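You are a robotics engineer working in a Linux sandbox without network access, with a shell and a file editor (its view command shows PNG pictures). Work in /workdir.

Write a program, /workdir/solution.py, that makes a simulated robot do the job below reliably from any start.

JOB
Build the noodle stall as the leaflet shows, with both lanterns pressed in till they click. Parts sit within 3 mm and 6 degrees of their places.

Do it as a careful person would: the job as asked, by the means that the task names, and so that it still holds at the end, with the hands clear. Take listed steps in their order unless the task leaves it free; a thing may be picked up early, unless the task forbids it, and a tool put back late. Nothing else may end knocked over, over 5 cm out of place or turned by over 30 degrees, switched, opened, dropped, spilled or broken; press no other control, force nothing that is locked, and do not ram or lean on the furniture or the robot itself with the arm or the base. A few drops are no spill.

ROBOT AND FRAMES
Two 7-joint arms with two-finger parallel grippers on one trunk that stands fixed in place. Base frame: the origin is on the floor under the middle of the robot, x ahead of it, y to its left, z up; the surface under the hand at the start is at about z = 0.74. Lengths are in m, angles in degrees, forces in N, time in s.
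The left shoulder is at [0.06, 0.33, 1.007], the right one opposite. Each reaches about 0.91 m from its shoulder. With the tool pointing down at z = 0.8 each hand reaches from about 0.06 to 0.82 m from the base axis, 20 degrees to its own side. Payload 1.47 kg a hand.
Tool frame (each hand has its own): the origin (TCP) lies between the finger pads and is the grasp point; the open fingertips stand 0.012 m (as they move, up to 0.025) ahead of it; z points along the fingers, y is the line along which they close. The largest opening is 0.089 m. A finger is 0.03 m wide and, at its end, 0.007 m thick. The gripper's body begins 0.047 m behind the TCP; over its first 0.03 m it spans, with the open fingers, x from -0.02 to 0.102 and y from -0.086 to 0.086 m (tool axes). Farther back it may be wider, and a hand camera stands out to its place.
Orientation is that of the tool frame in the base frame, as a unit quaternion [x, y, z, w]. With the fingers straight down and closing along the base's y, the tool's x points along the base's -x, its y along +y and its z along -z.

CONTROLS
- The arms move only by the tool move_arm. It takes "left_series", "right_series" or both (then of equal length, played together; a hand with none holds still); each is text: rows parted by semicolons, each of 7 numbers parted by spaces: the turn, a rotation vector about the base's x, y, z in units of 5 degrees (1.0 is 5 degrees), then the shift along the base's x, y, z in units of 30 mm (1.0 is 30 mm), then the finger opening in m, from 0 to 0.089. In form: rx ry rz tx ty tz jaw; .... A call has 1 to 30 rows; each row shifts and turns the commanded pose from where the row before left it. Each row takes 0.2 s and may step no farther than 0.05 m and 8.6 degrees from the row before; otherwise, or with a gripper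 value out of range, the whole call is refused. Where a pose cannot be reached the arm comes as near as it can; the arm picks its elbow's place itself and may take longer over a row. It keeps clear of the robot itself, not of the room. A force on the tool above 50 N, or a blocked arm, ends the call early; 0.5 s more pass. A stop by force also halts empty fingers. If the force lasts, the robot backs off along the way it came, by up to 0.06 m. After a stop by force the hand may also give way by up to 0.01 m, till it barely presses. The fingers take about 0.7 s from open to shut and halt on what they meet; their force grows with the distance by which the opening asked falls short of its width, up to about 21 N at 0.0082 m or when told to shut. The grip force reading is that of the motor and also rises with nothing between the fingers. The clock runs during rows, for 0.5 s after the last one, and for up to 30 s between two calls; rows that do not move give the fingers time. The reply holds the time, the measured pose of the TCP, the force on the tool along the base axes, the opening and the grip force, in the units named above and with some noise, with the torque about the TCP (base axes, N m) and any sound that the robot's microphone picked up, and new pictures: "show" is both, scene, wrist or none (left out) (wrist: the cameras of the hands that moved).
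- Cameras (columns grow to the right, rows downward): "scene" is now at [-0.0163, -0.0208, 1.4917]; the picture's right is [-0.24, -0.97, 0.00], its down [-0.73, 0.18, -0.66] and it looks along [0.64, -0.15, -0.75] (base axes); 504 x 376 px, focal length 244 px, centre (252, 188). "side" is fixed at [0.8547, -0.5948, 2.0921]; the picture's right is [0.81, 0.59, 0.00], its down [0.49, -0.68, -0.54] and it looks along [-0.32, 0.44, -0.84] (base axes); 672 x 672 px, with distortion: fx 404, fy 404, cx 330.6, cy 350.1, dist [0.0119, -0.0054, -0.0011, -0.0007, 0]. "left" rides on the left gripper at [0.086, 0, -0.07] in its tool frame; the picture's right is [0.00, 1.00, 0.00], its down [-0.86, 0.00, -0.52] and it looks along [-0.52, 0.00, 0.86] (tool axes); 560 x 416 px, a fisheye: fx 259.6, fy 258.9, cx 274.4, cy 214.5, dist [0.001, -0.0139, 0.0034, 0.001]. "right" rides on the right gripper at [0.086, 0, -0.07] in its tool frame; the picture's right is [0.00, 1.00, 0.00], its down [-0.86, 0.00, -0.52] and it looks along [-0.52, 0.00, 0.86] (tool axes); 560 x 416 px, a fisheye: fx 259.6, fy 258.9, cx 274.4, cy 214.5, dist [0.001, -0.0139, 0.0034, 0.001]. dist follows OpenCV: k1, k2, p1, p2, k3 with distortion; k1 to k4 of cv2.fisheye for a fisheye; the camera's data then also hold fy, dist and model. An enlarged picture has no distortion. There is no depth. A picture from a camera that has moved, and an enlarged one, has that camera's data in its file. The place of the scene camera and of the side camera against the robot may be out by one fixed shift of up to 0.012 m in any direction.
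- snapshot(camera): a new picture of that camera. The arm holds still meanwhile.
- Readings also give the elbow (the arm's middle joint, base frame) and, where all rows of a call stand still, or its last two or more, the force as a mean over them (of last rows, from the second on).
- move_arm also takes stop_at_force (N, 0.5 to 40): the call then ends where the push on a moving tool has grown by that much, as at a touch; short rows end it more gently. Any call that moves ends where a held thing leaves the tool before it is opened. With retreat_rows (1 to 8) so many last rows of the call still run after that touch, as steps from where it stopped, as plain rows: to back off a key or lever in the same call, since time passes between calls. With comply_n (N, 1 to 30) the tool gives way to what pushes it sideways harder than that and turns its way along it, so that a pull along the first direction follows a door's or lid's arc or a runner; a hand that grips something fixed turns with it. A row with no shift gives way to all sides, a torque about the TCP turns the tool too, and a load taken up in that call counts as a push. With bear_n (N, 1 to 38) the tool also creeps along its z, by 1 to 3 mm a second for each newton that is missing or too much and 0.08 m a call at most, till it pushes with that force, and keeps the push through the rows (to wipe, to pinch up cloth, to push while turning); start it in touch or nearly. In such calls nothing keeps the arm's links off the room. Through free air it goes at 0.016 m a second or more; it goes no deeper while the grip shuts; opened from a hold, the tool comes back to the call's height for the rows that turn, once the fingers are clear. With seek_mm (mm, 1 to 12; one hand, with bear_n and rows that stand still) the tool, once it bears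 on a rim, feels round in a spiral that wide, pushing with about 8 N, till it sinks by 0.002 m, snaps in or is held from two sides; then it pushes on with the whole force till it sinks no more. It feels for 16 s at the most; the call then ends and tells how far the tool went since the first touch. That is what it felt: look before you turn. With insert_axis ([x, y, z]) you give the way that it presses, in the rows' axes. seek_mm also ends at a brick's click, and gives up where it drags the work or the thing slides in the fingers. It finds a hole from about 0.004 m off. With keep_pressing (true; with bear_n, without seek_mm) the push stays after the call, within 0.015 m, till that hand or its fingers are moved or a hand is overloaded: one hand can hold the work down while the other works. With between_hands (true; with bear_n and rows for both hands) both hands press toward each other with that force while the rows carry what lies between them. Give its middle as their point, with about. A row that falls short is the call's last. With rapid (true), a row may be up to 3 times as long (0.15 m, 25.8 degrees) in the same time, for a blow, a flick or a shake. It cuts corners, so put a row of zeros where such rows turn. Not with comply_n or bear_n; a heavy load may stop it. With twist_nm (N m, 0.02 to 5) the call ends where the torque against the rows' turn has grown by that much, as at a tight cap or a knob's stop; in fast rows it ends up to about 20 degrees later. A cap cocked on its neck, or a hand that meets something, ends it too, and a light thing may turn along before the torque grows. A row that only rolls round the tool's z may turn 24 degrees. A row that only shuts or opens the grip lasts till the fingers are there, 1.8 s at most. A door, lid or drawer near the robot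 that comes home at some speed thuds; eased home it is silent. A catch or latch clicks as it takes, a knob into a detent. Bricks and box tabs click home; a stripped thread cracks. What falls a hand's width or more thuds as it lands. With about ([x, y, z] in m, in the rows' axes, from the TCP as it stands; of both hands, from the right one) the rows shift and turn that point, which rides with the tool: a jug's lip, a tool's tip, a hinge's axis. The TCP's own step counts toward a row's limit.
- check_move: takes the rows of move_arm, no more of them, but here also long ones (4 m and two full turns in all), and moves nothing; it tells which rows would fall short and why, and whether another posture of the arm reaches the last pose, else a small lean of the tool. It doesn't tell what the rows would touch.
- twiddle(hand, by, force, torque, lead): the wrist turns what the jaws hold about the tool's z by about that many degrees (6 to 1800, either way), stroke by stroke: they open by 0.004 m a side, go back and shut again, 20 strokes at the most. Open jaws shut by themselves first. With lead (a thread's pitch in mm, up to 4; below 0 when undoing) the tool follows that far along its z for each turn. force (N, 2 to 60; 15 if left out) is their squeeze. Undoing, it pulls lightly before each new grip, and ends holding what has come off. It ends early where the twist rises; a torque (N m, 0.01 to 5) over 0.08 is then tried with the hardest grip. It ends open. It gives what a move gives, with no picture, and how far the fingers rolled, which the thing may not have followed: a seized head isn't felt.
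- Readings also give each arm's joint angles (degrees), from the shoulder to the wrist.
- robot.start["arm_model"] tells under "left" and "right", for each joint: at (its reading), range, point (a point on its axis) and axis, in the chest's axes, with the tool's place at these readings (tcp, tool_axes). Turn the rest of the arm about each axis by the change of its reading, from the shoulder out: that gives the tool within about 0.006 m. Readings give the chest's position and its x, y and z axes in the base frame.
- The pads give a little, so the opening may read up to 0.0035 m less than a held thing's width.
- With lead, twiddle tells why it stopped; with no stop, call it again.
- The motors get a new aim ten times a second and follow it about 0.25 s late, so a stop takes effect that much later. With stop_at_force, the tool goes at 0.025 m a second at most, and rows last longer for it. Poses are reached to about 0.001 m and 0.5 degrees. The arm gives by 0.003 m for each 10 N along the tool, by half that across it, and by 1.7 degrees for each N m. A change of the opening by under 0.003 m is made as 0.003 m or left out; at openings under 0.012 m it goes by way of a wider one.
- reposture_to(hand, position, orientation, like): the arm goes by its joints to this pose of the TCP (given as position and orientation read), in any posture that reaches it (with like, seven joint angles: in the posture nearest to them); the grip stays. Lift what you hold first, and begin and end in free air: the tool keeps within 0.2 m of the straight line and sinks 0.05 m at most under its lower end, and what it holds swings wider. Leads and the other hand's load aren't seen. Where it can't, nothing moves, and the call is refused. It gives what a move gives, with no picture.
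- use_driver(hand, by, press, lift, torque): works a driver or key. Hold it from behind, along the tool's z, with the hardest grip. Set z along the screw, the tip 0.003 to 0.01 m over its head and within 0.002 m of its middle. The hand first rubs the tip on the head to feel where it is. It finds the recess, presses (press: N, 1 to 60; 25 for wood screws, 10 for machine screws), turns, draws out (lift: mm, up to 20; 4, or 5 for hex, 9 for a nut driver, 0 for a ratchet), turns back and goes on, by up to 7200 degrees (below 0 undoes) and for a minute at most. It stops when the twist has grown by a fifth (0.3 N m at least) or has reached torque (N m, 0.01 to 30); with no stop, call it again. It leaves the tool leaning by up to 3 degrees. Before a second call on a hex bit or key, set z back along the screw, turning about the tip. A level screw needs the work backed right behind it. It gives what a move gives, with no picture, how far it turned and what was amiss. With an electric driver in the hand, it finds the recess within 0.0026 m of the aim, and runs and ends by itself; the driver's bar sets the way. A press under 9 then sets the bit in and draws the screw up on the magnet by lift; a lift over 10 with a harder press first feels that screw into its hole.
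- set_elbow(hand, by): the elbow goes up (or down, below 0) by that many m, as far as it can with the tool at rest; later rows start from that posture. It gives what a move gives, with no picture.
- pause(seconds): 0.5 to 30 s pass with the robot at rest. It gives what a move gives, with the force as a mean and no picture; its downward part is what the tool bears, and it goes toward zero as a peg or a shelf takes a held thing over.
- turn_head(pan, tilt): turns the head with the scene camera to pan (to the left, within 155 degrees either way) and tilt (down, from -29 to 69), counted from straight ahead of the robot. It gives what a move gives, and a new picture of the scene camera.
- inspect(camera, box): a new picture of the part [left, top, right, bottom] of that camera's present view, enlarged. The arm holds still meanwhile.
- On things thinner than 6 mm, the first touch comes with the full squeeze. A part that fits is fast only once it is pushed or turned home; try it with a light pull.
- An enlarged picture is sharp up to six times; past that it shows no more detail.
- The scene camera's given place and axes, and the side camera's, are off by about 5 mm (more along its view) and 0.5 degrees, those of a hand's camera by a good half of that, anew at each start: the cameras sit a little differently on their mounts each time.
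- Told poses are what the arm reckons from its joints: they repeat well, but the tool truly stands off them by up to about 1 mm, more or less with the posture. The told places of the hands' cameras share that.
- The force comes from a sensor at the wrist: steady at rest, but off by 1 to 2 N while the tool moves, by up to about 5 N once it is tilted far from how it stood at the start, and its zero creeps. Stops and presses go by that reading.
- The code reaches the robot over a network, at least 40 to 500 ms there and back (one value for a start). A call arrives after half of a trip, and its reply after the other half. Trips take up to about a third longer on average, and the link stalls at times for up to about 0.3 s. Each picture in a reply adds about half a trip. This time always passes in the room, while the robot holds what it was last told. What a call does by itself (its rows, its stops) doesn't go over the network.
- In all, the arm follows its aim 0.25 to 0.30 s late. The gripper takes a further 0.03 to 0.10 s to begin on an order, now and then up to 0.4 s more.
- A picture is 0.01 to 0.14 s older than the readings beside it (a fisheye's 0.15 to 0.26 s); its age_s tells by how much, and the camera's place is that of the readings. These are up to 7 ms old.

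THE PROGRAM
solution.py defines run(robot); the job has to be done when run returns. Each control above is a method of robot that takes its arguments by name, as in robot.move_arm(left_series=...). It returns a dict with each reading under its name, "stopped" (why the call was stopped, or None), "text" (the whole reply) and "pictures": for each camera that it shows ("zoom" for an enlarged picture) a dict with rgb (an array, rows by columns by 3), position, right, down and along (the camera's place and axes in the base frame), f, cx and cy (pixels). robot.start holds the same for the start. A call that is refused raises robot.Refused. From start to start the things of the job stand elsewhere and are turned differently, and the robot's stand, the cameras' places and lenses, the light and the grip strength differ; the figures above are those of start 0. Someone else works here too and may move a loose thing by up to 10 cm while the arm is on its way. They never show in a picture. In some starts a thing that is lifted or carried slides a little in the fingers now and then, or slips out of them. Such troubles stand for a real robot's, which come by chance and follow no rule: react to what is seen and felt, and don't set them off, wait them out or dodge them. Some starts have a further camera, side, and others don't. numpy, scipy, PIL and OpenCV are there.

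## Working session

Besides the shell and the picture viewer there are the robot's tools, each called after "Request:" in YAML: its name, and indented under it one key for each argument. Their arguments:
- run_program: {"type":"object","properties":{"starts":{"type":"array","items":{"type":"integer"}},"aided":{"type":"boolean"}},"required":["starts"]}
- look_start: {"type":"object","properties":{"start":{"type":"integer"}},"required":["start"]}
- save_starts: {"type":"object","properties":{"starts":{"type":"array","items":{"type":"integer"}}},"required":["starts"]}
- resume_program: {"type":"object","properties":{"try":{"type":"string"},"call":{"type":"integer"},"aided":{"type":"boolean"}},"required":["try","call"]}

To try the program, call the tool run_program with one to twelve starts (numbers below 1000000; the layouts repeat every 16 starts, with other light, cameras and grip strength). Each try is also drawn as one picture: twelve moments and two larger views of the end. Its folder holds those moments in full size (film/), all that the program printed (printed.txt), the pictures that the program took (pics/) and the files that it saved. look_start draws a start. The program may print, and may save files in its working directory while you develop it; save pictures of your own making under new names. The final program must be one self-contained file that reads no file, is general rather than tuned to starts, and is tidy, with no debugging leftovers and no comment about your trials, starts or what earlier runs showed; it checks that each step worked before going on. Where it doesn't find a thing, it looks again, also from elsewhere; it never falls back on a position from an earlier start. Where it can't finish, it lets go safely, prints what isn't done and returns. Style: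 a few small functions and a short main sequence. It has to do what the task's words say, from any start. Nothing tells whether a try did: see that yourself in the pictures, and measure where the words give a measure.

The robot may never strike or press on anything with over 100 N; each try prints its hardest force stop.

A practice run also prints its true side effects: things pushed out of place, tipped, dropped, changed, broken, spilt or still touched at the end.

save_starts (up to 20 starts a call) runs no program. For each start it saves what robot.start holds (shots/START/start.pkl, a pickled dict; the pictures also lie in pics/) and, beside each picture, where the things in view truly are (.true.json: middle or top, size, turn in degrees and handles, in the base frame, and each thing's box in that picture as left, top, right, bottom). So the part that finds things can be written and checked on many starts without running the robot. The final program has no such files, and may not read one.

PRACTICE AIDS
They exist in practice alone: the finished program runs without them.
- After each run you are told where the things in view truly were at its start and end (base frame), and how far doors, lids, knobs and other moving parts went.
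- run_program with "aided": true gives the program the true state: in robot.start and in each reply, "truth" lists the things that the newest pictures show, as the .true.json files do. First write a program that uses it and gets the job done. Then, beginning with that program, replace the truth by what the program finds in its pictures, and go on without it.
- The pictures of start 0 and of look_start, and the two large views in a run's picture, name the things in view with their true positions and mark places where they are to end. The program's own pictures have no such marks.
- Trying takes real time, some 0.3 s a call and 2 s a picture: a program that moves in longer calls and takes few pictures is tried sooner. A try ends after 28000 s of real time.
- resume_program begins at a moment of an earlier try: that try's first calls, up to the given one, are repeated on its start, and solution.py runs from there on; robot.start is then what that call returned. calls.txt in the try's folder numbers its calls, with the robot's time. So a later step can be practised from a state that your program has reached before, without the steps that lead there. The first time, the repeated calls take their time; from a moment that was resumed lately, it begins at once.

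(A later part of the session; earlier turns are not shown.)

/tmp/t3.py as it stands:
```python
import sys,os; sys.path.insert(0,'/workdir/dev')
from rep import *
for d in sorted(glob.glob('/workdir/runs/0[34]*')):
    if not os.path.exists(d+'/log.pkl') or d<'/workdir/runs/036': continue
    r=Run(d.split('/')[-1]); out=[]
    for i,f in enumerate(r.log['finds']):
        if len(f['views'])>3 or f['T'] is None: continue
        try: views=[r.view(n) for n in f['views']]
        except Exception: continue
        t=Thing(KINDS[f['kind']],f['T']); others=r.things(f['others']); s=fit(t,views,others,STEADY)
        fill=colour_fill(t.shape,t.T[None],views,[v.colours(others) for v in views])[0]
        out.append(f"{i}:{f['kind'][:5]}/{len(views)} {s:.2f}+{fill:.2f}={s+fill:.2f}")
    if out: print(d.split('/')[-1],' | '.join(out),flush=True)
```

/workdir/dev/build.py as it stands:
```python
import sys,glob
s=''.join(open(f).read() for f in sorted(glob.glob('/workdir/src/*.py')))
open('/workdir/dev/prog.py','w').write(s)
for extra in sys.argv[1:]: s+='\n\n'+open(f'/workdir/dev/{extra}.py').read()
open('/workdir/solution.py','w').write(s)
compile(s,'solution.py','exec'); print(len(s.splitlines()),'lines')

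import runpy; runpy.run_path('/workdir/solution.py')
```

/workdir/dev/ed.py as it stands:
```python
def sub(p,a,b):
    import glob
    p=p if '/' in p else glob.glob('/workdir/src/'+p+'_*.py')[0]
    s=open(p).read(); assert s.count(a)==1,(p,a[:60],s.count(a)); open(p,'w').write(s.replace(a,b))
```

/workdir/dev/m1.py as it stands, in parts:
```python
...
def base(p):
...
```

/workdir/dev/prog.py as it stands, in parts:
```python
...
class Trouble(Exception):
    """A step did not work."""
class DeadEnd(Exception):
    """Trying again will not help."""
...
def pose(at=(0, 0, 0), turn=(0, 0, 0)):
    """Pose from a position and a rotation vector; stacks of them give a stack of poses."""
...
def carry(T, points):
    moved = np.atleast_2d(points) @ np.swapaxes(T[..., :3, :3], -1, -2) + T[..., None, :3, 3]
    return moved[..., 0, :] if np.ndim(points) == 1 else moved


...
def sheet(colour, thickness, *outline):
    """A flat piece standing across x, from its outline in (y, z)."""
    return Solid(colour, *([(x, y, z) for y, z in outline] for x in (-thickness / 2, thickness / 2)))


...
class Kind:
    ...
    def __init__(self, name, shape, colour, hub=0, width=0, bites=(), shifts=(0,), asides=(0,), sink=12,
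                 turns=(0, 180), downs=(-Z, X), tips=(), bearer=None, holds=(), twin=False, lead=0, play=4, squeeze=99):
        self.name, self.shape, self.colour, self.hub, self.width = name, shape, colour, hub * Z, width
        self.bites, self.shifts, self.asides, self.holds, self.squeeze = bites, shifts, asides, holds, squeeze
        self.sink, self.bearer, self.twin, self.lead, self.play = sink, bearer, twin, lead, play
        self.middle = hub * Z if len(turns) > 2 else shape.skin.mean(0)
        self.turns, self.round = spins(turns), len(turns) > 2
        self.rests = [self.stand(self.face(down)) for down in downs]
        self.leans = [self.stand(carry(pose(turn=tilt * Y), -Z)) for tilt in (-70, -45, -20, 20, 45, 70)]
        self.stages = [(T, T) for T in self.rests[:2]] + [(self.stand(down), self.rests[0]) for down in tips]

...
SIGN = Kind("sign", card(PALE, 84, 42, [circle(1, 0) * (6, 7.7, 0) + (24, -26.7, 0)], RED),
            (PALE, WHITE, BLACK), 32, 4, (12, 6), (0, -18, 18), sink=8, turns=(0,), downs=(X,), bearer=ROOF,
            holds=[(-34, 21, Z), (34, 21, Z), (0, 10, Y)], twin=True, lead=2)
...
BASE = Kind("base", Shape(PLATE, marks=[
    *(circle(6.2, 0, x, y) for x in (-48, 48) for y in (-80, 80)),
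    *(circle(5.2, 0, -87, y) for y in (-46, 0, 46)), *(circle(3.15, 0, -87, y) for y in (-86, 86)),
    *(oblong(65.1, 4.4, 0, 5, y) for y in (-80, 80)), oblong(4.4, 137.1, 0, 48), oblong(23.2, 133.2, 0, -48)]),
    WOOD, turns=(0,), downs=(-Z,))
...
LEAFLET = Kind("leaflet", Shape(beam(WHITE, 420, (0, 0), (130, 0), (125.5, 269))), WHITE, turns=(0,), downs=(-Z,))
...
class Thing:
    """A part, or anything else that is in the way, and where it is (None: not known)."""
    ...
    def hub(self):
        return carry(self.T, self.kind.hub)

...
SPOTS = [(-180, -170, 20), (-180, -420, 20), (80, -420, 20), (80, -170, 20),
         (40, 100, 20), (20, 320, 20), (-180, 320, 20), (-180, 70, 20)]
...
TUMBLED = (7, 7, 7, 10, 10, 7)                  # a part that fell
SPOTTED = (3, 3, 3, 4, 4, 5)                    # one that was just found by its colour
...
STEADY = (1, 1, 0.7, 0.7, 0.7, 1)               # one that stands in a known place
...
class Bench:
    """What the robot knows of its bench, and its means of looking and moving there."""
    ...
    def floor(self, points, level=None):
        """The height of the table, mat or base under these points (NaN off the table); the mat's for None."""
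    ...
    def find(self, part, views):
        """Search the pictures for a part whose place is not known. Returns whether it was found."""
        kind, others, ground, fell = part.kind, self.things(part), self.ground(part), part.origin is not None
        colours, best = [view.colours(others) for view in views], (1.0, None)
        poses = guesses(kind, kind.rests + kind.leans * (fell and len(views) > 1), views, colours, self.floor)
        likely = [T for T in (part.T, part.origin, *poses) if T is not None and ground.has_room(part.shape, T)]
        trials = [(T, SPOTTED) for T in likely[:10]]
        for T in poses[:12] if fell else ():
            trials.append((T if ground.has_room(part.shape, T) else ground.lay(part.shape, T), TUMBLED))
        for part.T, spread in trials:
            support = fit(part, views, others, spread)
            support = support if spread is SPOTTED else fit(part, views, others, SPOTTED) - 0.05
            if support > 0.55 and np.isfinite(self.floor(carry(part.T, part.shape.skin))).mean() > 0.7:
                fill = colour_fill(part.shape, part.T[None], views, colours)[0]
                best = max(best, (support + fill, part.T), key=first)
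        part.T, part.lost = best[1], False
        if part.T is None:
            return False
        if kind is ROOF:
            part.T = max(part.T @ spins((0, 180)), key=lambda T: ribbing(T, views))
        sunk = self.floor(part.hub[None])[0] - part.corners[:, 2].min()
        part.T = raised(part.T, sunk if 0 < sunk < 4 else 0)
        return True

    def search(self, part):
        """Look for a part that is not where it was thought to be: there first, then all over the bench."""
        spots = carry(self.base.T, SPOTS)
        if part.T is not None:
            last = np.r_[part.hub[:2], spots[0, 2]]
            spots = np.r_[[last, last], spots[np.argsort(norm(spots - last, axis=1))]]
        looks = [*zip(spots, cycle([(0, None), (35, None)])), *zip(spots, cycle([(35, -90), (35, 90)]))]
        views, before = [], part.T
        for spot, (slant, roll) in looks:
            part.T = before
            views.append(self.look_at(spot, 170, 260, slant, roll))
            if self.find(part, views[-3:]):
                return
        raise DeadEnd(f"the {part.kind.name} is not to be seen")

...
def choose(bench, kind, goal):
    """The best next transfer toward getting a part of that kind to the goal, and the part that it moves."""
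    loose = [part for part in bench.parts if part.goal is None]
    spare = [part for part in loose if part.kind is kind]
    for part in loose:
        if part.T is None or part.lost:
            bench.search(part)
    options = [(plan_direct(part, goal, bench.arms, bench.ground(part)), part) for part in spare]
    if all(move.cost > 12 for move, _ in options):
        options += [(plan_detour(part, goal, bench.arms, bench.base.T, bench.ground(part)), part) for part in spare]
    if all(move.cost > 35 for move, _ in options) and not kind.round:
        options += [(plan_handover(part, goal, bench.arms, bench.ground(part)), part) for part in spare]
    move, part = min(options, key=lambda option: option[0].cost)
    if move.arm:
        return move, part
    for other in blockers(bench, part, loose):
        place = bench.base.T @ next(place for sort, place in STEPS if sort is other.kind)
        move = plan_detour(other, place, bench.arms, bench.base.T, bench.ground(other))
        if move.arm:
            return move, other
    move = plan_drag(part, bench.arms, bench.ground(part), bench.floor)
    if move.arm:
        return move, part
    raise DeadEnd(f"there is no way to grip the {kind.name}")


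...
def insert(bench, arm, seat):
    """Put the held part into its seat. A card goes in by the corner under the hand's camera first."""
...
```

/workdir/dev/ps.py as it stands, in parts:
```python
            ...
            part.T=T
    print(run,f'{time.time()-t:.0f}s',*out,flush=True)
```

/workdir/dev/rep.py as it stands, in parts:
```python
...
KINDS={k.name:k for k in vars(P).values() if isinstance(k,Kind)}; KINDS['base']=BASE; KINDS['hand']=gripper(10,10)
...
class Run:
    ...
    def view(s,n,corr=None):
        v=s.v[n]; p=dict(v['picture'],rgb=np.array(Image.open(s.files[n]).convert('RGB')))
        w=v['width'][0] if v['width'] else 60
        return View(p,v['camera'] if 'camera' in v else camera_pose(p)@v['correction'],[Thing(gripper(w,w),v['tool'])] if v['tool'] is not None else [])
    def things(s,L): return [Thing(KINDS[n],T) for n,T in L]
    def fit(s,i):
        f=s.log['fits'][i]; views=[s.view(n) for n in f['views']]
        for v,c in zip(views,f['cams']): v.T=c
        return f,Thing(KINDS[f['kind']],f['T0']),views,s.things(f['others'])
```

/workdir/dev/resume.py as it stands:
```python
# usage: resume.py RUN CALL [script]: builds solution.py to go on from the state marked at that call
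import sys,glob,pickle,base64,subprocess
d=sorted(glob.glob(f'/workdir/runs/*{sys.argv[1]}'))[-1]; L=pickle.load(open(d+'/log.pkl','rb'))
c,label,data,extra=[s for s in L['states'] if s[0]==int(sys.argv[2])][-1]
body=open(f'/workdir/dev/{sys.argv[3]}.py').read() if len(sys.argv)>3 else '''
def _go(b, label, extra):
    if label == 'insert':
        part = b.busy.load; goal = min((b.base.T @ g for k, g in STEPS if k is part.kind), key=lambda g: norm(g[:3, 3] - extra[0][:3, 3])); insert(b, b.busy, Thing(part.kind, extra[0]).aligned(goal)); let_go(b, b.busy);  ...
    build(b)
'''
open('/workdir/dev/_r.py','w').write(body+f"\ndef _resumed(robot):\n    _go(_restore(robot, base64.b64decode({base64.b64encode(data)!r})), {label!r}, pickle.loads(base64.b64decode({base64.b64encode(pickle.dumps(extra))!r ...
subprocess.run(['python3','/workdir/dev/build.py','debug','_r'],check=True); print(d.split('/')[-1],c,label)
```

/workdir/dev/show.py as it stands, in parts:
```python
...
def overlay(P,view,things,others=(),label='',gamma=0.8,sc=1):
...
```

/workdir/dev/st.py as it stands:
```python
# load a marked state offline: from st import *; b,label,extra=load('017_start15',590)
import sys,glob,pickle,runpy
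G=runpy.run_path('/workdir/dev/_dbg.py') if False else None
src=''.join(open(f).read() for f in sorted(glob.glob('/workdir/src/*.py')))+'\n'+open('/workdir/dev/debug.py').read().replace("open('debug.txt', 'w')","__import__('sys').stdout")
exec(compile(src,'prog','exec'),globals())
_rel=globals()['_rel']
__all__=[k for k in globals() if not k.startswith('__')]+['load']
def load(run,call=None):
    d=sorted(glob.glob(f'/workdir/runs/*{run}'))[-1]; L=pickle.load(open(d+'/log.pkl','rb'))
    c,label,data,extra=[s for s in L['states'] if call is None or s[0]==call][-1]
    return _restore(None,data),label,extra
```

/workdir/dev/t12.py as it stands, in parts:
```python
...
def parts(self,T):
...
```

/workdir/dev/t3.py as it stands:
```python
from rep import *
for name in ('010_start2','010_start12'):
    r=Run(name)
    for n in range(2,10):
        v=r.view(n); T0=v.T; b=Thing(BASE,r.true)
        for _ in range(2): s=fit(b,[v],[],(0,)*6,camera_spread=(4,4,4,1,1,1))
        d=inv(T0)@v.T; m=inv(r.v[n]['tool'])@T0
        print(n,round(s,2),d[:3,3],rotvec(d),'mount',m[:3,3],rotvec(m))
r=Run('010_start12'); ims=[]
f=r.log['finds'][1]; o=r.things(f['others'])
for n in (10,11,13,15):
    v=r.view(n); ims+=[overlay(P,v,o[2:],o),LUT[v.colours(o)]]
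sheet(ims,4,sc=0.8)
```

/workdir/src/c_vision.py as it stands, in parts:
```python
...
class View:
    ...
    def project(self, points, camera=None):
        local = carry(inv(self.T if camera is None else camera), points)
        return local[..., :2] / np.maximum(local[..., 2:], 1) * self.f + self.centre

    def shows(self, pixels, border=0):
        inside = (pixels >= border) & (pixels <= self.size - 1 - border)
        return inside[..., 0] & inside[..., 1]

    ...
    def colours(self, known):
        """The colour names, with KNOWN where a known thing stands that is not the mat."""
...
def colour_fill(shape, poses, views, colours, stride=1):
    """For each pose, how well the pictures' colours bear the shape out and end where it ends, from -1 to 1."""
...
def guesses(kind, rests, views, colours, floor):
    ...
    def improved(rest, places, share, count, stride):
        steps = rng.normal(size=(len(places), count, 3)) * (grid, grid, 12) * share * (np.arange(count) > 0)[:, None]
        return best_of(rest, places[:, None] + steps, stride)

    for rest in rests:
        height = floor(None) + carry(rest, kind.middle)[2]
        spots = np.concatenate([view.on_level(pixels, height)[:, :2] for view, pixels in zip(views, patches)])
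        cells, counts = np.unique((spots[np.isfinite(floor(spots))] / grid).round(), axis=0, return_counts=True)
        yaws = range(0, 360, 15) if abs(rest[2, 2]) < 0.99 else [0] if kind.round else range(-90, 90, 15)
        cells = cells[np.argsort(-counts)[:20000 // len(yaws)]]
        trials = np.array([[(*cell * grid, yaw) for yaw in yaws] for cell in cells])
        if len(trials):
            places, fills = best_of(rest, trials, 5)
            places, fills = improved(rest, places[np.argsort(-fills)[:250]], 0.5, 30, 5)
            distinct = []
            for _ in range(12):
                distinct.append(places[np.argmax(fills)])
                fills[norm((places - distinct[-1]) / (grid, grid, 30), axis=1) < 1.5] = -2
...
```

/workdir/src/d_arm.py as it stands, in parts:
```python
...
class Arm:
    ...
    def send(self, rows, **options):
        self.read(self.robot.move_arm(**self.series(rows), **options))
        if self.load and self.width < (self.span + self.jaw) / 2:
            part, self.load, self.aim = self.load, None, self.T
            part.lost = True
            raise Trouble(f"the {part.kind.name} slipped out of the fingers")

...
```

```bash
cd /workdir/dev; python3 - <<'EOF'
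from ed import sub
sub('b',"for tilt in (-70, -45, -20, 20, 45, 70)]","for tilt in range(-69, 70, 23)]")
sub('c',"""        yaws = range(0, 360, 15) if abs(rest[2, 2]) < 0.99 else [0] if kind.round else range(-90, 90, 15)
""","""        upright = abs(rest[2, 2]) > 0.99
        yaws = [0] if upright and kind.round else range(-90, 90 if upright and not kind.twin else 270, 15)
""")
sub('f',"""            if support > 0.55 and np.isfinite(self.floor(carry(part.T, part.shape.skin))).mean() > 0.7:
""","""            on_table = np.isfinite(self.floor(carry(part.T, part.shape.skin))).mean() > 0.7
            if on_table and support > (0.55 if kind.round else 0.68):
""")
EOF
python3 build.py debug; sed -i 's/if len(f\[.views.\])>3 or f\[.T.\] is None: continue/if len(f["views"])<=3 or f["T"] is None or KINDS[f["kind"]].round: continue/; s/runs\/036/runs\/041/' /tmp/t3.py; python3 /tmp/t3.py | sed 's/[0-9]*:\([a-z]\)[a-z ]*\/8/\1/g; s/+[^ ]*//g'; grep -n "find#19" -B8 -A22 ../runs/045_start76/debug.txt | cut -c1-150
```

```text
1950 lines
041_start52 r 0.89 | c 0.94 | g 0.78 | g 0.74
041_start53 r 0.88 | c 0.95 | g 0.80 | g 0.77
041_start54 r 0.92 | c 0.95 | g 0.79 | g 0.80
041_start55 r 0.91 | c 0.97 | g 0.78 | g 0.71
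041_start64 r 0.94 | c 0.93 | g 0.85 | g 0.80
042_start56 r 0.87 | c 0.92 | g 0.80 | g 0.75
042_start57 r 0.88 | c 0.93 | g 0.77 | g 0.79
042_start58 r 0.81 | c 0.95 | g 0.83 | g 0.78
042_start59 r 0.88 | c 0.93 | g 0.76 | g 0.79
042_start60 r 0.89 | c 0.94 | g 0.79 | g 0.77
042_start61 r 0.78 | c 0.91 | g 0.71 | g 0.70
042_start63 r 0.87 | c 0.92 | g 0.83 | g 0.79
042_start67 r 0.85 | c 0.91 | g 0.76 | g 0.76
045_start68 r 0.91 | c 0.88 | g 0.75 | g 0.62
045_start69 r 0.82 | c 0.90 | g 0.71 | g 0.71
045_start70 r 0.94 | c 0.96 | g 0.79 | g 0.76
045_start71 r 0.95 | c 0.97 | g 0.83 | g 0.80
045_start72 r 0.87 | c 0.97 | g 0.79 | g 0.74
045_start73 r 0.90 | c 0.96 | g 0.74 | g 0.75
045_start74 r 0.87 | c 0.88 | g 0.79 | g 0.79
045_start75 r 0.84 | c 0.89 | g 0.70 | g 0.75
045_start76 r 0.88 | c 0.96 | g 0.79 | g 0.81
045_start77 r 0.92 | c 0.97 | g 0.77 | g 0.62
045_start78 r 0.81 | c 0.92 | g 0.80 | g 0.65
045_start79 r 0.93 | c 0.96 | g 0.80 | g 0.79
452-[1639|1018]   fit#465 roof [330, 331, 332, 333] 0.82 moved [-2.3  0.4 -0.4] [0.1 0.2 0.1]
453-[1639|1018]   DONE roof foot [-0.5   0.04  0.36] rot [0.05 0.11 0.28]
454-[1639|1018] STEP sign [  0.   -0.  174.3] tilt 0.0 yaw 0.0
455-[1649|1021]       off by [0.99 1.57 0.03] [27.7, 30.4, 33.7, 103.8, -20.8, 51.8, -18.8]
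456-[1649|1022]   fit#466 sign [334] 0.97 moved [ 0.7  0.5 -1.3] [ 0.4 -0.4  0.1]
457-[1657|1027]     shut right 4.0 [-210.2  300.6   25.3] tilt 0.4 yaw 90.0 roll -18 f [ 0.  -1.3 -0.7]
458-[1662|1030]     ! the held thing left the tool; the commanded pose is now the measured one | 
459-[1662|1030]   TROUBLE the sign slipped out of the fingers
460:[1668|1034]   find#19 sign 335 False
461-[1674|1037]   find#20 sign 336 [ 98.4 260.  -26.1] tilt 44.2 yaw 179.3
462-[1674|1037]   plan sign [ 98.4 260.  -26.1] tilt 44.2 yaw 179.3 cost 1.0 final False 25s
463-[1709|1044]   fit#468 sign [337] 0.13 moved [-3.4  0.3  1.1] [-0.2  0.4 -1. ]
464-[1709|1044]   fit#469 sign [337] 0.43 moved [-1.   0.1  0.5] [ 0.5 -0.2  1.6]
465-[1709|1044]   fit#470 sign [337] 0.44 moved [-5.1 -3.7  0.7] [-0.1 -0.   0.9]
466-[1709|1044]   fit#471 sign [337] 0.44 moved [0.  0.  0.1] [ 0. -0. -0.]
467-[1713|1047]   find#21 sign 338 False
468-[1718|1050]   find#22 sign 339 False
469-[1727|1053]   find#23 sign 340 False
470-[1737|1056]   find#24 sign 341 [-256.3   76.7  -25.6] tilt 13.0 yaw 2.8
471-[1762|1063]   fit#472 sign [342] 0.00 moved [-0.2 -0.   0. ] [-0.  -0.  -0.1]
472-[1762|1063]   fit#473 sign [342] 0.00 moved [-0. -0.  0.] [-0. -0. -0.]
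473-[1762|1063]   fit#474 sign [342] 0.14 moved [7.8 0.1 0.1] [-0.5 -3.2 -1.9]
474-[1762|1063]   fit#475 sign [342] 0.41 moved [ 1.5 -0.4 -0.1] [ 0.1 -0.3 -1.1]
475-[1769|1067]   find#25 sign 343 False
476-[1776|1070]   find#26 sign 344 [121.4 140.2 -24.6] tilt 69.8 yaw 2.4
477-[1776|1070]   DEADEND there is no way to grip the sign
478-[1799|1074] end 2544s real
```

```bash
cd /workdir/dev; python3 - <<'EOF'
from ed import sub
sub('f',"support > (0.55 if kind.round else 0.68)","support > (0.68 if fell and not kind.round else 0.55)")
EOF
python3 build.py debug; cat > tf.py <<'EOF'
# tf.py RUN CALL find-indices: repeat these searches offline from the marked state
import sys,time; sys.path.insert(0,'/workdir/dev')
from rep import *
import st
r=Run(sys.argv[1]); b0,_,_=st.load(sys.argv[1],int(sys.argv[2]))
b=Bench.__new__(Bench); b.arms=b0.arms; b.base=Thing(BASE,b0.base.T); b.leaflet=Thing(LEAFLET,b0.leaflet.T); b.parts=[]
for p in b0.parts:
    q=Thing(KINDS[p.kind.name],p.T); q.origin,q.lost,q.goal=p.origin,p.lost,p.goal; b.parts.append(q)
part=next(p for p in b.parts if p.lost); T0=part.T; ims=[]
for i in sys.argv[3:]:
    f=r.log['finds'][int(i)]; views=[r.view(n) for n in f['views']]; part.T=T0; t=time.time()
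    ok=b.find(part,views); others=b.things(part)
    print(i,f['views'],ok and (st._rel(part.T),round(fit(Thing(part.kind,part.T),views,others,STEADY),2),colour_fill(part.shape,part.T[None],views,[v.colours(others) for v in views])),f'{time.time()-t:.0f}s')
    ims.append(overlay(P,views[-1],[part],others,i))
sheet(ims,4,sc=0.8)
EOF
python3 - <<'EOF'
import pickle
print([s[:2] for s in pickle.load(open('/workdir/runs/045_start76/log.pkl','rb'))['states']][-4:])
EOF
python3 tf.py 045_start76 1031 19 20 21 22 23 24 25 26
```

```text
1950 lines
[(1018, 'step'), (1028, 'insert'), (1031, 'mishap'), (1071, 'mishap')]
19 [335] False 3s
20 [335, 336] ('[ 97.8 255.8 -24.9] tilt 65.4 yaw 175.3', np.float64(0.39), array([0.7])) 8s
21 [338] False 2s
22 [338, 339] False 5s
23 [338, 339, 340] False 6s
24 [339, 340, 341] ('[-249.7   74.6  -24.9] tilt 69.9 yaw 3.6', np.float64(0.76), array([0.65])) 9s
25 [343] False 2s
26 [343, 344] False 7s
```

View /workdir/v.png

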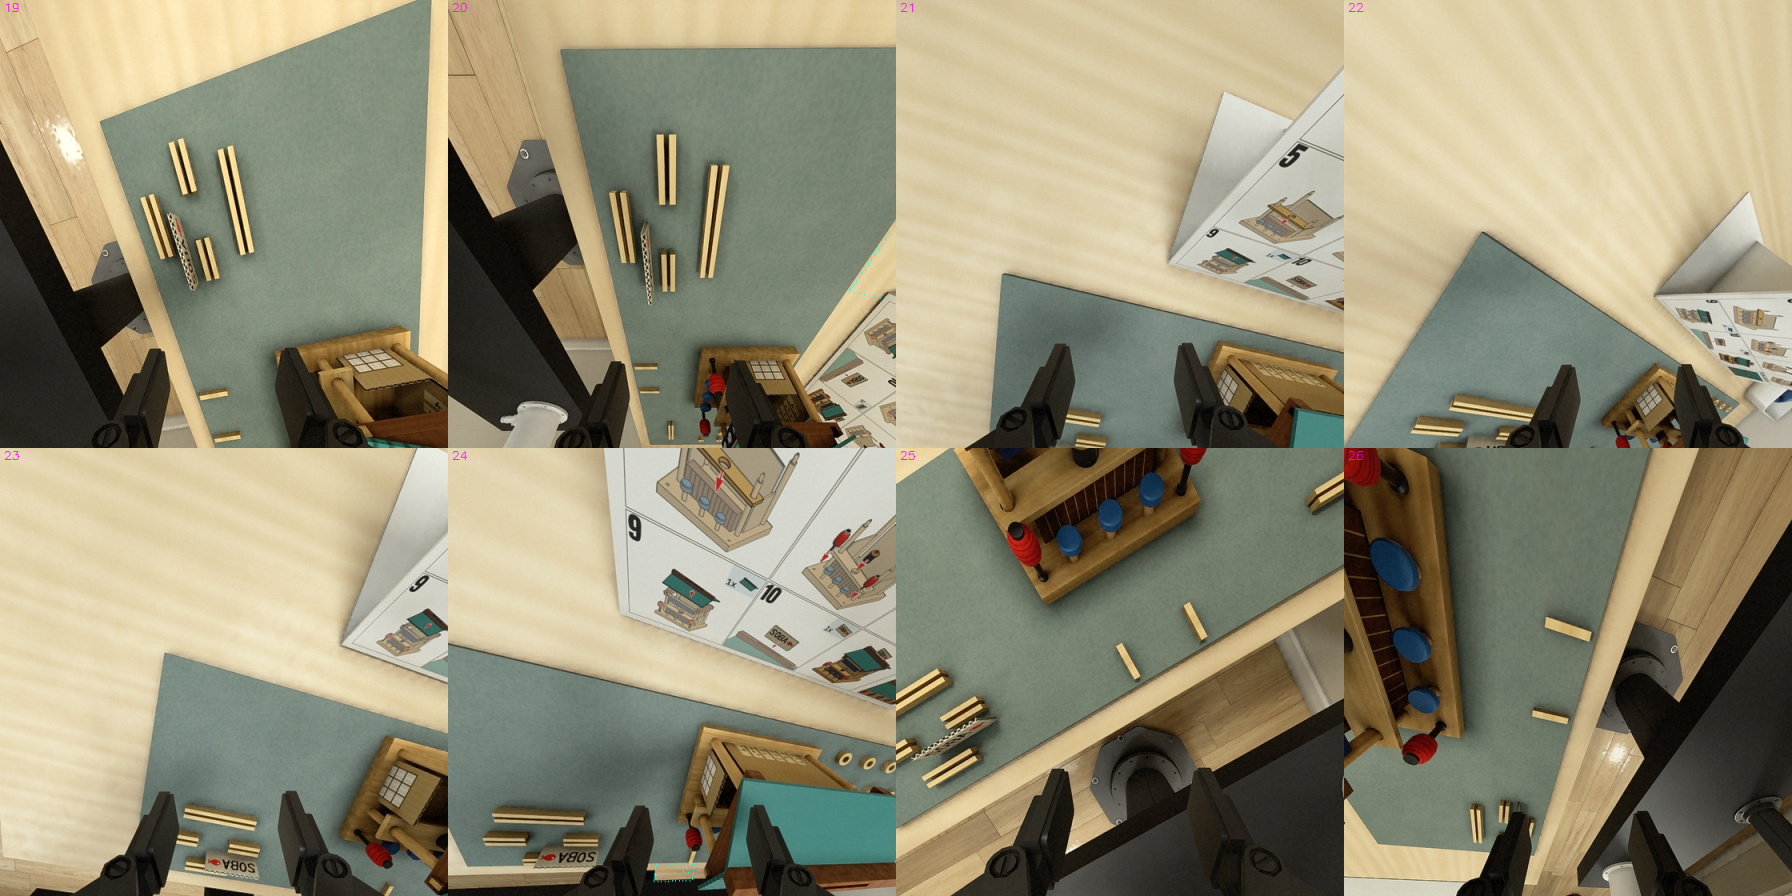

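```bash
cd /workdir/dev; python3 - <<'EOF'
from ed import sub
sub('f','''            on_table = np.isfinite(self.floor(carry(part.T, part.shape.skin))).mean() > 0.7
            if on_table and support > (0.68 if fell and not kind.round else 0.55):
''','''            on_table = np.isfinite(self.floor(carry(part.T, part.shape.skin))).mean() > 0.7
            whole = not fell or any(view.shows(view.project(part.corners)).all() for view in views)
            if on_table and whole and support > (0.68 if fell and not kind.round else 0.55):
''')
sub('f','''        spots = carry(self.base.T, SPOTS)
        if part.T is not None:
            last = np.r_[part.hub[:2], spots[0, 2]]
            spots = np.r_[[last, last], spots[np.argsort(norm(spots - last, axis=1))]]
        looks = [*zip(spots, cycle([(0, None), (35, None)])), *zip(spots, cycle([(35, -90), (35, 90)]))]
        views, before = [], part.T
''','''        spots, looks, views, before = carry(self.base.T, SPOTS), [], [], part.T
        if before is not None:
            last = np.r_[part.hub[:2], spots[0, 2]]
            spots = spots[np.argsort(norm(spots - last, axis=1))]
            looks += product([last], [(0, None), (35, -50), (35, 50)])
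        looks += [*zip(spots, cycle([(0, None), (35, None)])), *zip(spots, cycle([(35, -90), (35, 90)]))]
''')
sub('g','''    raise DeadEnd(f"there is no way to grip the {kind.name}")''','''    part.lost = True
    raise Trouble(f"there is no way to grip the {kind.name}")''')
EOF
python3 resume.py 045_start76 1031
```

```text
1962 lines
045_start76 1031 mishap
```

Request:
resume_program:
  try: "045_start76"
  call: 1031

```text
start 76: the program ran to its end; ended at 2306 s after 192 calls; force stops 0; side effects: none; picture: runs/046_start76/film.png
truly, at the start (base frame, m): stall post middle [0.63, -0.322, 0.817], turned -90.0 degrees; stall post middle [0.63, -0.382, 0.817], turned -90.0 degrees; stall post middle [0.63, -0.442, 0.817], turned -90.0 degrees; stall post middle [0.63, -0.502, 0.817], turned -90.0 degrees; peg stool middle [0.663, -0.343, 0.77], turned -86.0 degrees; peg stool middle [0.581, -0.342, 0.77], turned 70.0 degrees; peg stool middle [0.443, -0.547, 0.77], turned -152.0 degrees; menu wall middle [0.46, 0.143, 0.803], turned -90.0 degrees; window wall middle [0.412, 0.193, 0.788], turned -90.0 degrees; window wall middle [0.412, 0.093, 0.788], turned -90.0 degrees; counter block middle [0.417, -0.183, 0.775], turned 93.0 degrees; counter plank middle [0.365, -0.152, 0.762], turned -90.0 degrees; noodle pot middle [0.312, -0.287, 0.751], turned 87.0 degrees; gable beam middle [0.515, -0.382, 0.774], turned 0.0 degrees; gable beam middle [0.465, -0.382, 0.774], turned 0.0 degrees; shop curtain middle [0.412, -0.427, 0.77], turned -90.0 degrees
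truly, at the end (base frame, m): stall post middle [0.623, -0.237, 0.823], turned -76.0 degrees; stall post middle [0.623, -0.077, 0.823], turned -56.0 degrees; stall post middle [0.527, -0.237, 0.823], turned -56.0 degrees; stall post middle [0.527, -0.077, 0.823], turned -38.0 degrees; peg stool middle [0.488, -0.203, 0.776], turned -125.0 degrees; peg stool middle [0.488, -0.111, 0.776], turned 52.0 degrees; peg stool middle [0.488, -0.157, 0.776], turned -97.0 degrees; menu wall middle [0.623, -0.156, 0.809], turned -90.0 degrees; window wall middle [0.58, -0.077, 0.794], turned 0.0 degrees; window wall middle [0.58, -0.236, 0.794], turned -180.0 degrees; counter block middle [0.527, -0.157, 0.781], turned 90.0 degrees; counter plank middle [0.527, -0.156, 0.81], turned -90.0 degrees; noodle pot middle [0.528, -0.155, 0.822], turned 102.0 degrees; gable beam middle [0.576, -0.237, 0.904], turned 90.0 degrees; gable beam middle [0.575, -0.076, 0.904], turned 90.0 degrees; shop curtain middle [0.516, -0.157, 0.876], turned -90.0 degrees
Trying again: there is no way to grip the sign.
Trying again: the fingers missed the sign.
Trying again: the fingers missed the sign.
Trying again: the fingers missed the sign.
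Trying again: there is no way to grip the sign.
ABORTED
```

```bash
cd /workdir; cut -c1-170 runs/046_start76/debug.txt | head -90; cd dev; python3 - <<'EOF'
from rep import *
r=Run('046_start76'); ims=[]
for i,f in enumerate(r.log['finds'][:12]):
    v=r.view(f['views'][-1]); ims.append(overlay(P,v,[Thing(KINDS[f['kind']],f['T'])],r.things(f['others']),str(i)))
sheet(ims,4,sc=0.8)
EOF
```

```text
[0|1031] STEP sign [  0.   -0.  174.3] tilt 0.0 yaw 0.0
[1668|1034]   find#0 sign 0 False
[1674|1037]   find#1 sign 1 False
[1686|1040]   find#2 sign 2 False
[1698|1043]   find#3 sign 3 False
[1710|1046]   find#4 sign 4 False
[1724|1049]   find#5 sign 5 False
[1736|1052]   find#6 sign 6 False
[1749|1055]   find#7 sign 7 [  96.6 -141.   -22.6] tilt 25.2 yaw 5.2
[1749|1055]   TROUBLE there is no way to grip the sign
[1767|1059]   find#8 sign 8 False
[1774|1061]       off by [ 1.66 -0.51  0.99] [11.0, 38.1, 0.5, 66.7, -12.7, 78.0, -45.9]
[1774|1062]   find#9 sign 9 [  92.8 -144.   -23.4] tilt 15.7 yaw 0.2
[1787|1065]   fit#0 sign [10] 0.50 moved [-3.2 -0.2  0.3] [ 0.  -0.9 -0.2]
[1787|1065]   fit#1 sign [10] 0.50 moved [-0.  -0.1 -0.1] [ 0.1 -0.  -0. ]
[1787|1065]   fit#2 sign [10] 0.51 moved [-3.2 -0.5  0.2] [ 1.1 -1.  -0.4]
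[1787|1065]   fit#3 sign [10] 0.50 moved [-0.  -0.5 -0.1] [ 0.1 -0.  -0. ]
[1792|1068]   find#10 sign 11 [  92.4 -143.9  -23.7] tilt 7.7 yaw 0.0
[1798|1071]   fit#4 sign [12] 0.52 moved [-1.   0.1  0.1] [-0.  -0.4 -0.1]
[1798|1071]   fit#5 sign [12] 0.52 moved [0.  0.4 0.1] [-0.1 -0.   0. ]
[1798|1071]   fit#6 sign [12] 0.51 moved [-0.9  0.8  0.2] [-0.3 -0.4 -0.1]
[1798|1071]   fit#7 sign [12] 0.51 moved [ 0.  -0.1  0. ] [-0.1  0.   0. ]
[1806|1076]     shut right 0.0 [  97.2 -147.3   21.1] tilt 14.1 yaw -91.8 roll 75 f [ 0.  -1.6 -0.1]
[1806|1076]   TROUBLE the fingers missed the sign
[1815|1080]   find#11 sign 13 [  92.5 -143.1  -23.6] tilt 6.9 yaw 0.1
[1823|1083]   fit#8 sign [14] 0.46 moved [-1.1 -0.1  0.1] [-0.1 -0.9 -0. ]
[1823|1083]   fit#9 sign [14] 0.63 moved [-1.1 -0.   0. ] [-0.  -2.  -0.1]
[1823|1083]   fit#10 sign [14] 0.63 moved [-2.3 -0.   0.1] [ 0.  -3.  -0.2]
[1828|1086]   find#12 sign 15 [  93.1 -142.1  -23.7] tilt 2.1 yaw 0.0
[1833|1089]   fit#12 sign [16] 0.66 moved [-0.9 -0.   0. ] [-0.  -0.3 -0.1]
[1833|1089]   fit#14 sign [16] 0.66 moved [-0.9 -0.1  0.1] [-0.  -0.3 -0.1]
[1846|1096]     shut right 0.0 [  92.3 -144.1   21.1] tilt 2.3 yaw 89.9 roll -88 f [ 0.3 -1.2 -0.5]
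[1846|1096]   TROUBLE the fingers missed the sign
[1855|1100]   find#13 sign 17 [  93.2 -141.6  -23.7] tilt 2.3 yaw 0.1
[1864|1103]   fit#16 sign [18] 0.29 moved [ 0.9 -0.2 -0.1] [ 0.1  0.7 -0.2]
[1864|1103]   fit#17 sign [18] 0.43 moved [-0.  -0.2 -0.1] [0.1 0.  0. ]
[1864|1103]   fit#18 sign [18] 0.66 moved [-3.5  0.7  0.2] [-0.7  3.1 -0.1]
[1864|1103]   fit#19 sign [18] 0.49 moved [-0. -0. -0.] [-0.  0.  0.]
[1868|1106]   find#14 sign 19 False
[1875|1109]   find#15 sign 20 False
[1886|1111]       off by [-1.67 -2.39  0.64] [4.9, 31.4, -15.5, 78.6, 20.9, 73.9, 45.0]
[1886|1112]   find#16 sign 21 False
[1897|1115]   find#17 sign 22 False
[1911|1118]   find#18 sign 23 False
[1926|1121]   find#19 sign 24 False
[1937|1124]   find#20 sign 25 False
[1948|1126]       off by [1.52 0.12 1.11] [37.5, -21.9, -0.8, 144.2, -2.7, 45.9, 8.1]
[1948|1127]   find#21 sign 26 [  91.2 -141.1  -23.8] tilt 3.5 yaw -2.2
[1963|1131]   fit#20 sign [27] 0.50 moved [-2.5 -0.  -0. ] [-0.   1.5  2.1]
[1963|1131]   fit#21 sign [27] 0.50 moved [-0. -0.  0.] [0. 0. 0.]
[1963|1131]   fit#22 sign [27] 0.50 moved [-2.5  0.4  0.3] [0.4 1.5 2.1]
[1963|1131]   fit#23 sign [27] 0.50 moved [-0. -0.  0.] [0. 0. 0.]
[1972|1136]     shut right 0.0 [  87.6 -146.9   19.8] tilt 22.8 yaw -89.5 roll 60 f [-0.1 -1.7 -0.6]
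[1972|1136]   TROUBLE the fingers missed the sign
[1981|1140]   find#22 sign 28 False
[1988|1143]   find#23 sign 29 False
[1999|1146]   find#24 sign 30 False
[2011|1149]   find#25 sign 31 False
[2027|1151]       off by [ 1.95  0.15 -0.03] [45.0, 38.4, -5.9, 69.9, -21.5, 77.3, 15.9]
[2027|1152]   find#26 sign 32 False
[2041|1155]   find#27 sign 33 False
[2052|1158]   find#28 sign 34 False
[2065|1160]       off by [-0.67  1.72  0.11] [40.7, -22.2, -3.6, 144.7, -4.2, 45.5, 9.9]
[2065|1161]   find#29 sign 35 False
[2078|1163]       off by [-1.75 -0.56 -0.73] [4.8, 13.5, -44.6, 106.5, 7.8, 76.0, 1.8]
[2078|1164]   find#30 sign 36 False
[2094|1168]   find#31 sign 37 [-245.3  161.3  -30.4] tilt 23.6 yaw -0.1
[2118|1174]       off by [-0.7   0.83 -1.82] [9.5, 8.7, 27.9, 133.6, 28.1, 47.6, 109.2]
[2118|1175]   fit#24 sign [38] 0.35 moved [ 1.1 -0.1 -0.1] [ 0.1 -0.4  1.5]
[2118|1175]   fit#25 sign [38] 0.35 moved [ 0.  -0.1 -0. ] [-0. -0.  0.]
[2118|1175]   fit#26 sign [38] 0.44 moved [ 0.9 -0.4 -0.1] [ 0.3 -5.3  0.1]
[2118|1175]   fit#27 sign [38] 0.45 moved [-0.  0. -0.] [ 0.  -0.1  0. ]
[2124|1177]       off by [ 1.52 -0.18 -1.24] [21.0, -5.9, 47.0, 127.2, -23.3, 62.3, 109.8]
[2124|1178]   find#32 sign 39 False
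[2129|1181]   find#33 sign 40 False
[2140|1184]   find#34 sign 41 False
[2151|1187]   find#35 sign 42 False
[2162|1190]   find#36 sign 43 False
[2175|1193]   find#37 sign 44 False
[2185|1196]   find#38 sign 45 False
[2197|1199]   find#39 sign 46 False
[2215|1202]       off by [ 0.85 -0.56  1.88] [-20.8, -36.5, -27.1, 134.4, 3.5, 85.3, 71.3]
[2221|1205]   find#40 sign 47 False
[2232|1208]   find#41 sign 48 False
[2242|1211]   find#42 sign 49 False
[2259|1214]       off by [ 0.18 -1.41 -1.11] [36.6, -14.9, 10.9, 137.0, -10.9, 55.6, -96.8]
[2259|1215]   find#43 sign 50 False
[2277|1218]       off by [-1.13  1.34  1.33] [41.4, 28.1, 6.9, 82.3, 8.9, 72.5, 89.6]
[2277|1219]   find#44 sign 51 False
[2292|1222]   find#45 sign 52 [265.2 249.  -25.3] tilt 66.7 yaw 179.0
```

View /workdir/v.png

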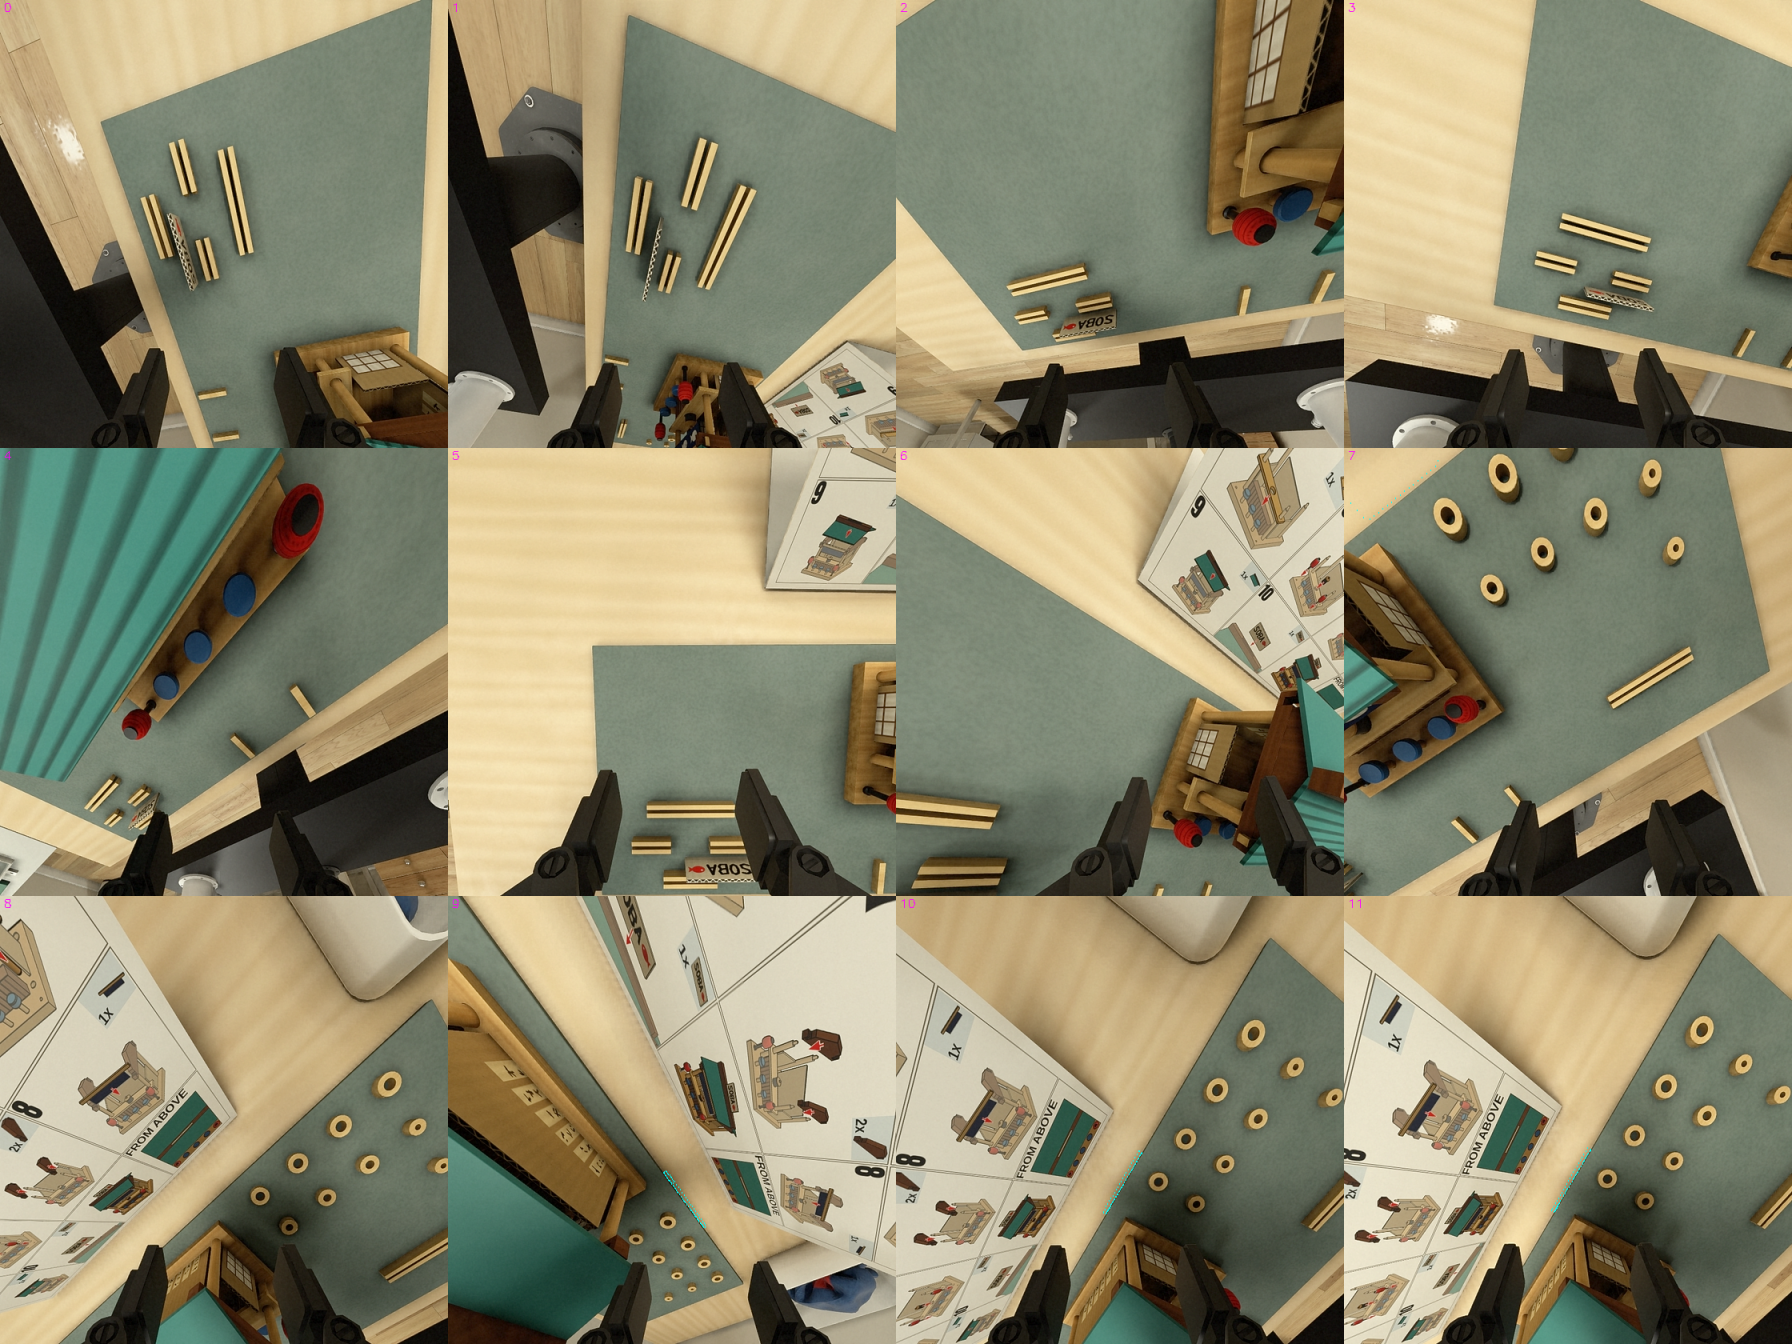

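```bash
cd /workdir/dev; python3 - <<'EOF'
from rep import *
r=Run('046_start76'); ims=[]; f=r.log['finds'][2]; others=r.things(f['others']); B=next(o.T for o in others if o.kind is BASE)
views=[r.view(n) for n in (0,1,2,3)]
t=Thing(SIGN,B@pose((-188,262,-18)))
best=max(((fit(u:=Thing(SIGN,B@pose((-188,y,-18),yaw*Z)),views,others,TUMBLED),u.T) for y in (250,260,270) for yaw in (-10,0,10)),key=first); t.T=best[1]
print(best[0],fit(t,views,others,SPOTTED),(inv(B)@t.T).round(2))
cols=[v.colours(others) for v in views]
print([colour_fill(SIGN.shape,t.T[None],[v],[c]) for v,c in zip(views,cols)],[round(fit(Thing(SIGN,t.T),[v],others,STEADY),2) for v in views])
pickle.dump(t.T,open('/tmp/signT.pkl','wb'))
for v,c in zip(views,cols):
    u=v.project(t.hub).astype(int); s=np.s_[max(u[1]-70,0):u[1]+70,max(u[0]-70,0):u[0]+70]
    ims.append(cv2.resize(overlay(P,v,[t],others+[t])[s],None,fx=3,fy=3,interpolation=0))
for v,c in zip(views,cols):
    u=v.project(t.hub).astype(int); s=np.s_[max(u[1]-70,0):u[1]+70,max(u[0]-70,0):u[0]+70]
    ims.append(cv2.resize(LUT[c][s],None,fx=3,fy=3,interpolation=0))
sheet(ims,4)
EOF
```

```text
0.935251798561151 0.9460431654676259 [[   1.     -0.01    0.   -186.02]
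 [   0.01    1.      0.01  265.02]
 [  -0.     -0.01    1.    -18.42]
 [   0.      0.      0.      1.  ]]
[array([0.54]), array([-0.03]), array([0.3]), array([0.57])] [np.float64(0.99), np.float64(0.87), np.float64(0.95), np.float64(0.97)]
```

View /workdir/v.png

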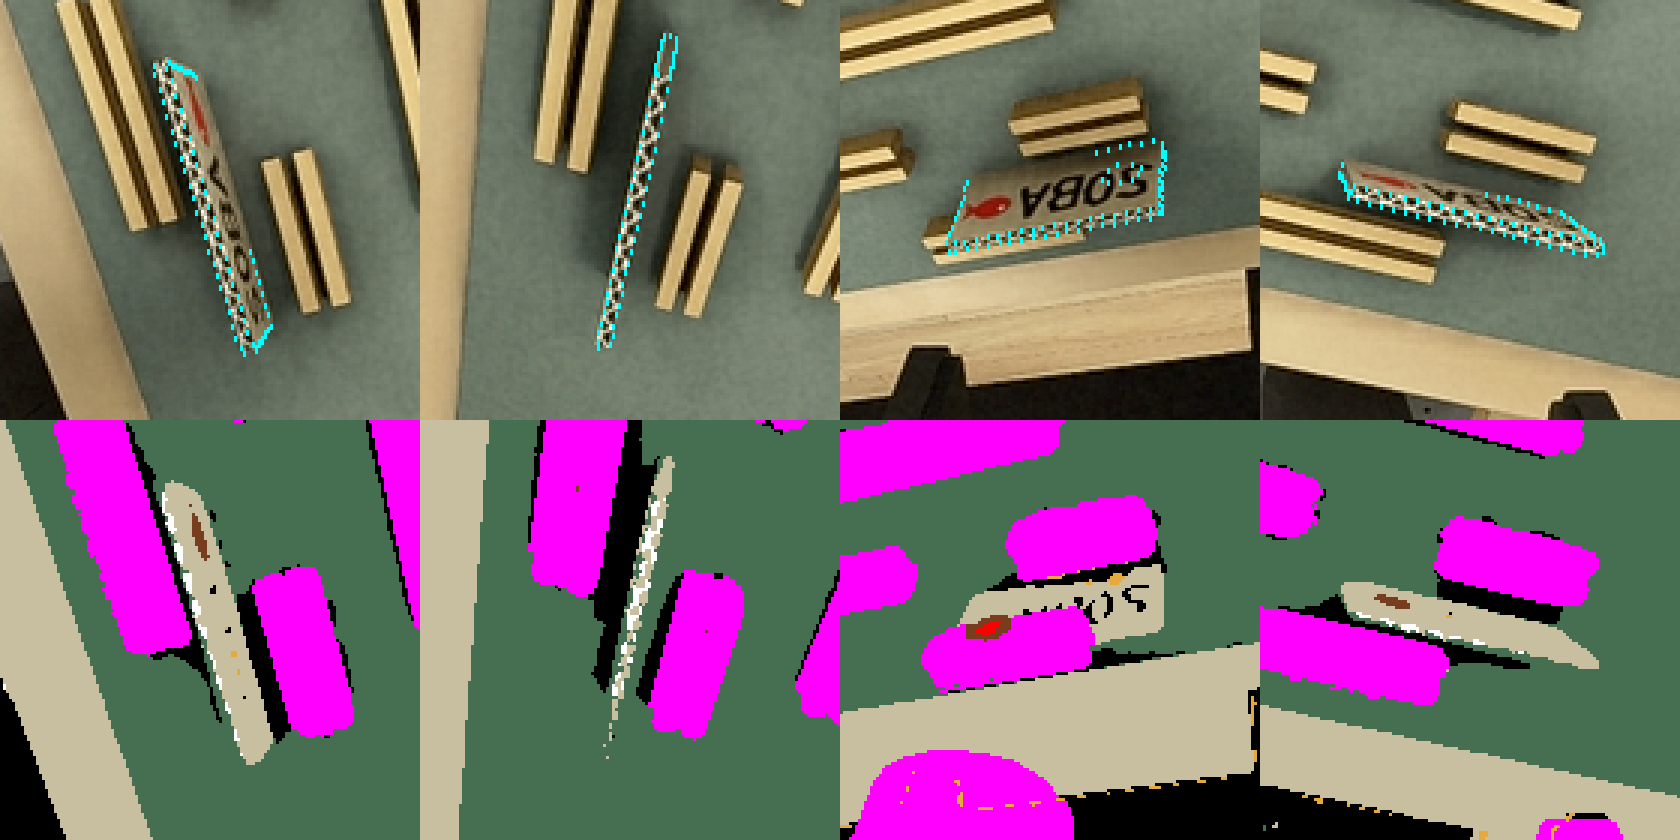

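```bash
cd /workdir/dev; python3 - <<'EOF'
from rep import *
r=Run('045_start76'); ims=[]; f=r.log['finds'][9]; others=r.things(f['others']); B=next(o.T for o in others if o.kind is BASE)
t=next(o for o in others if o.kind is SIGN)
for n in list(range(0,22))+[334]:
    v=r.view(n)
    u=v.project(t.hub).astype(int)
    if not v.shows(u,20): continue
    eye=carry(inv(t.T),v.T[:3,3]); s=np.s_[max(u[1]-70,0):u[1]+70,max(u[0]-70,0):u[0]+70]
    if abs(eye[0])/norm(eye)<0.25: continue
    im=cv2.resize(overlay(P,v,[t],others)[s],None,fx=3,fy=3,interpolation=cv2.INTER_CUBIC); cv2.putText(im,f'{n} eye {eye.round()}',(4,20),0,.7,(255,0,255),2); ims.append(im)
sheet(ims[:8],4)
EOF
```

```text
(no output)
```

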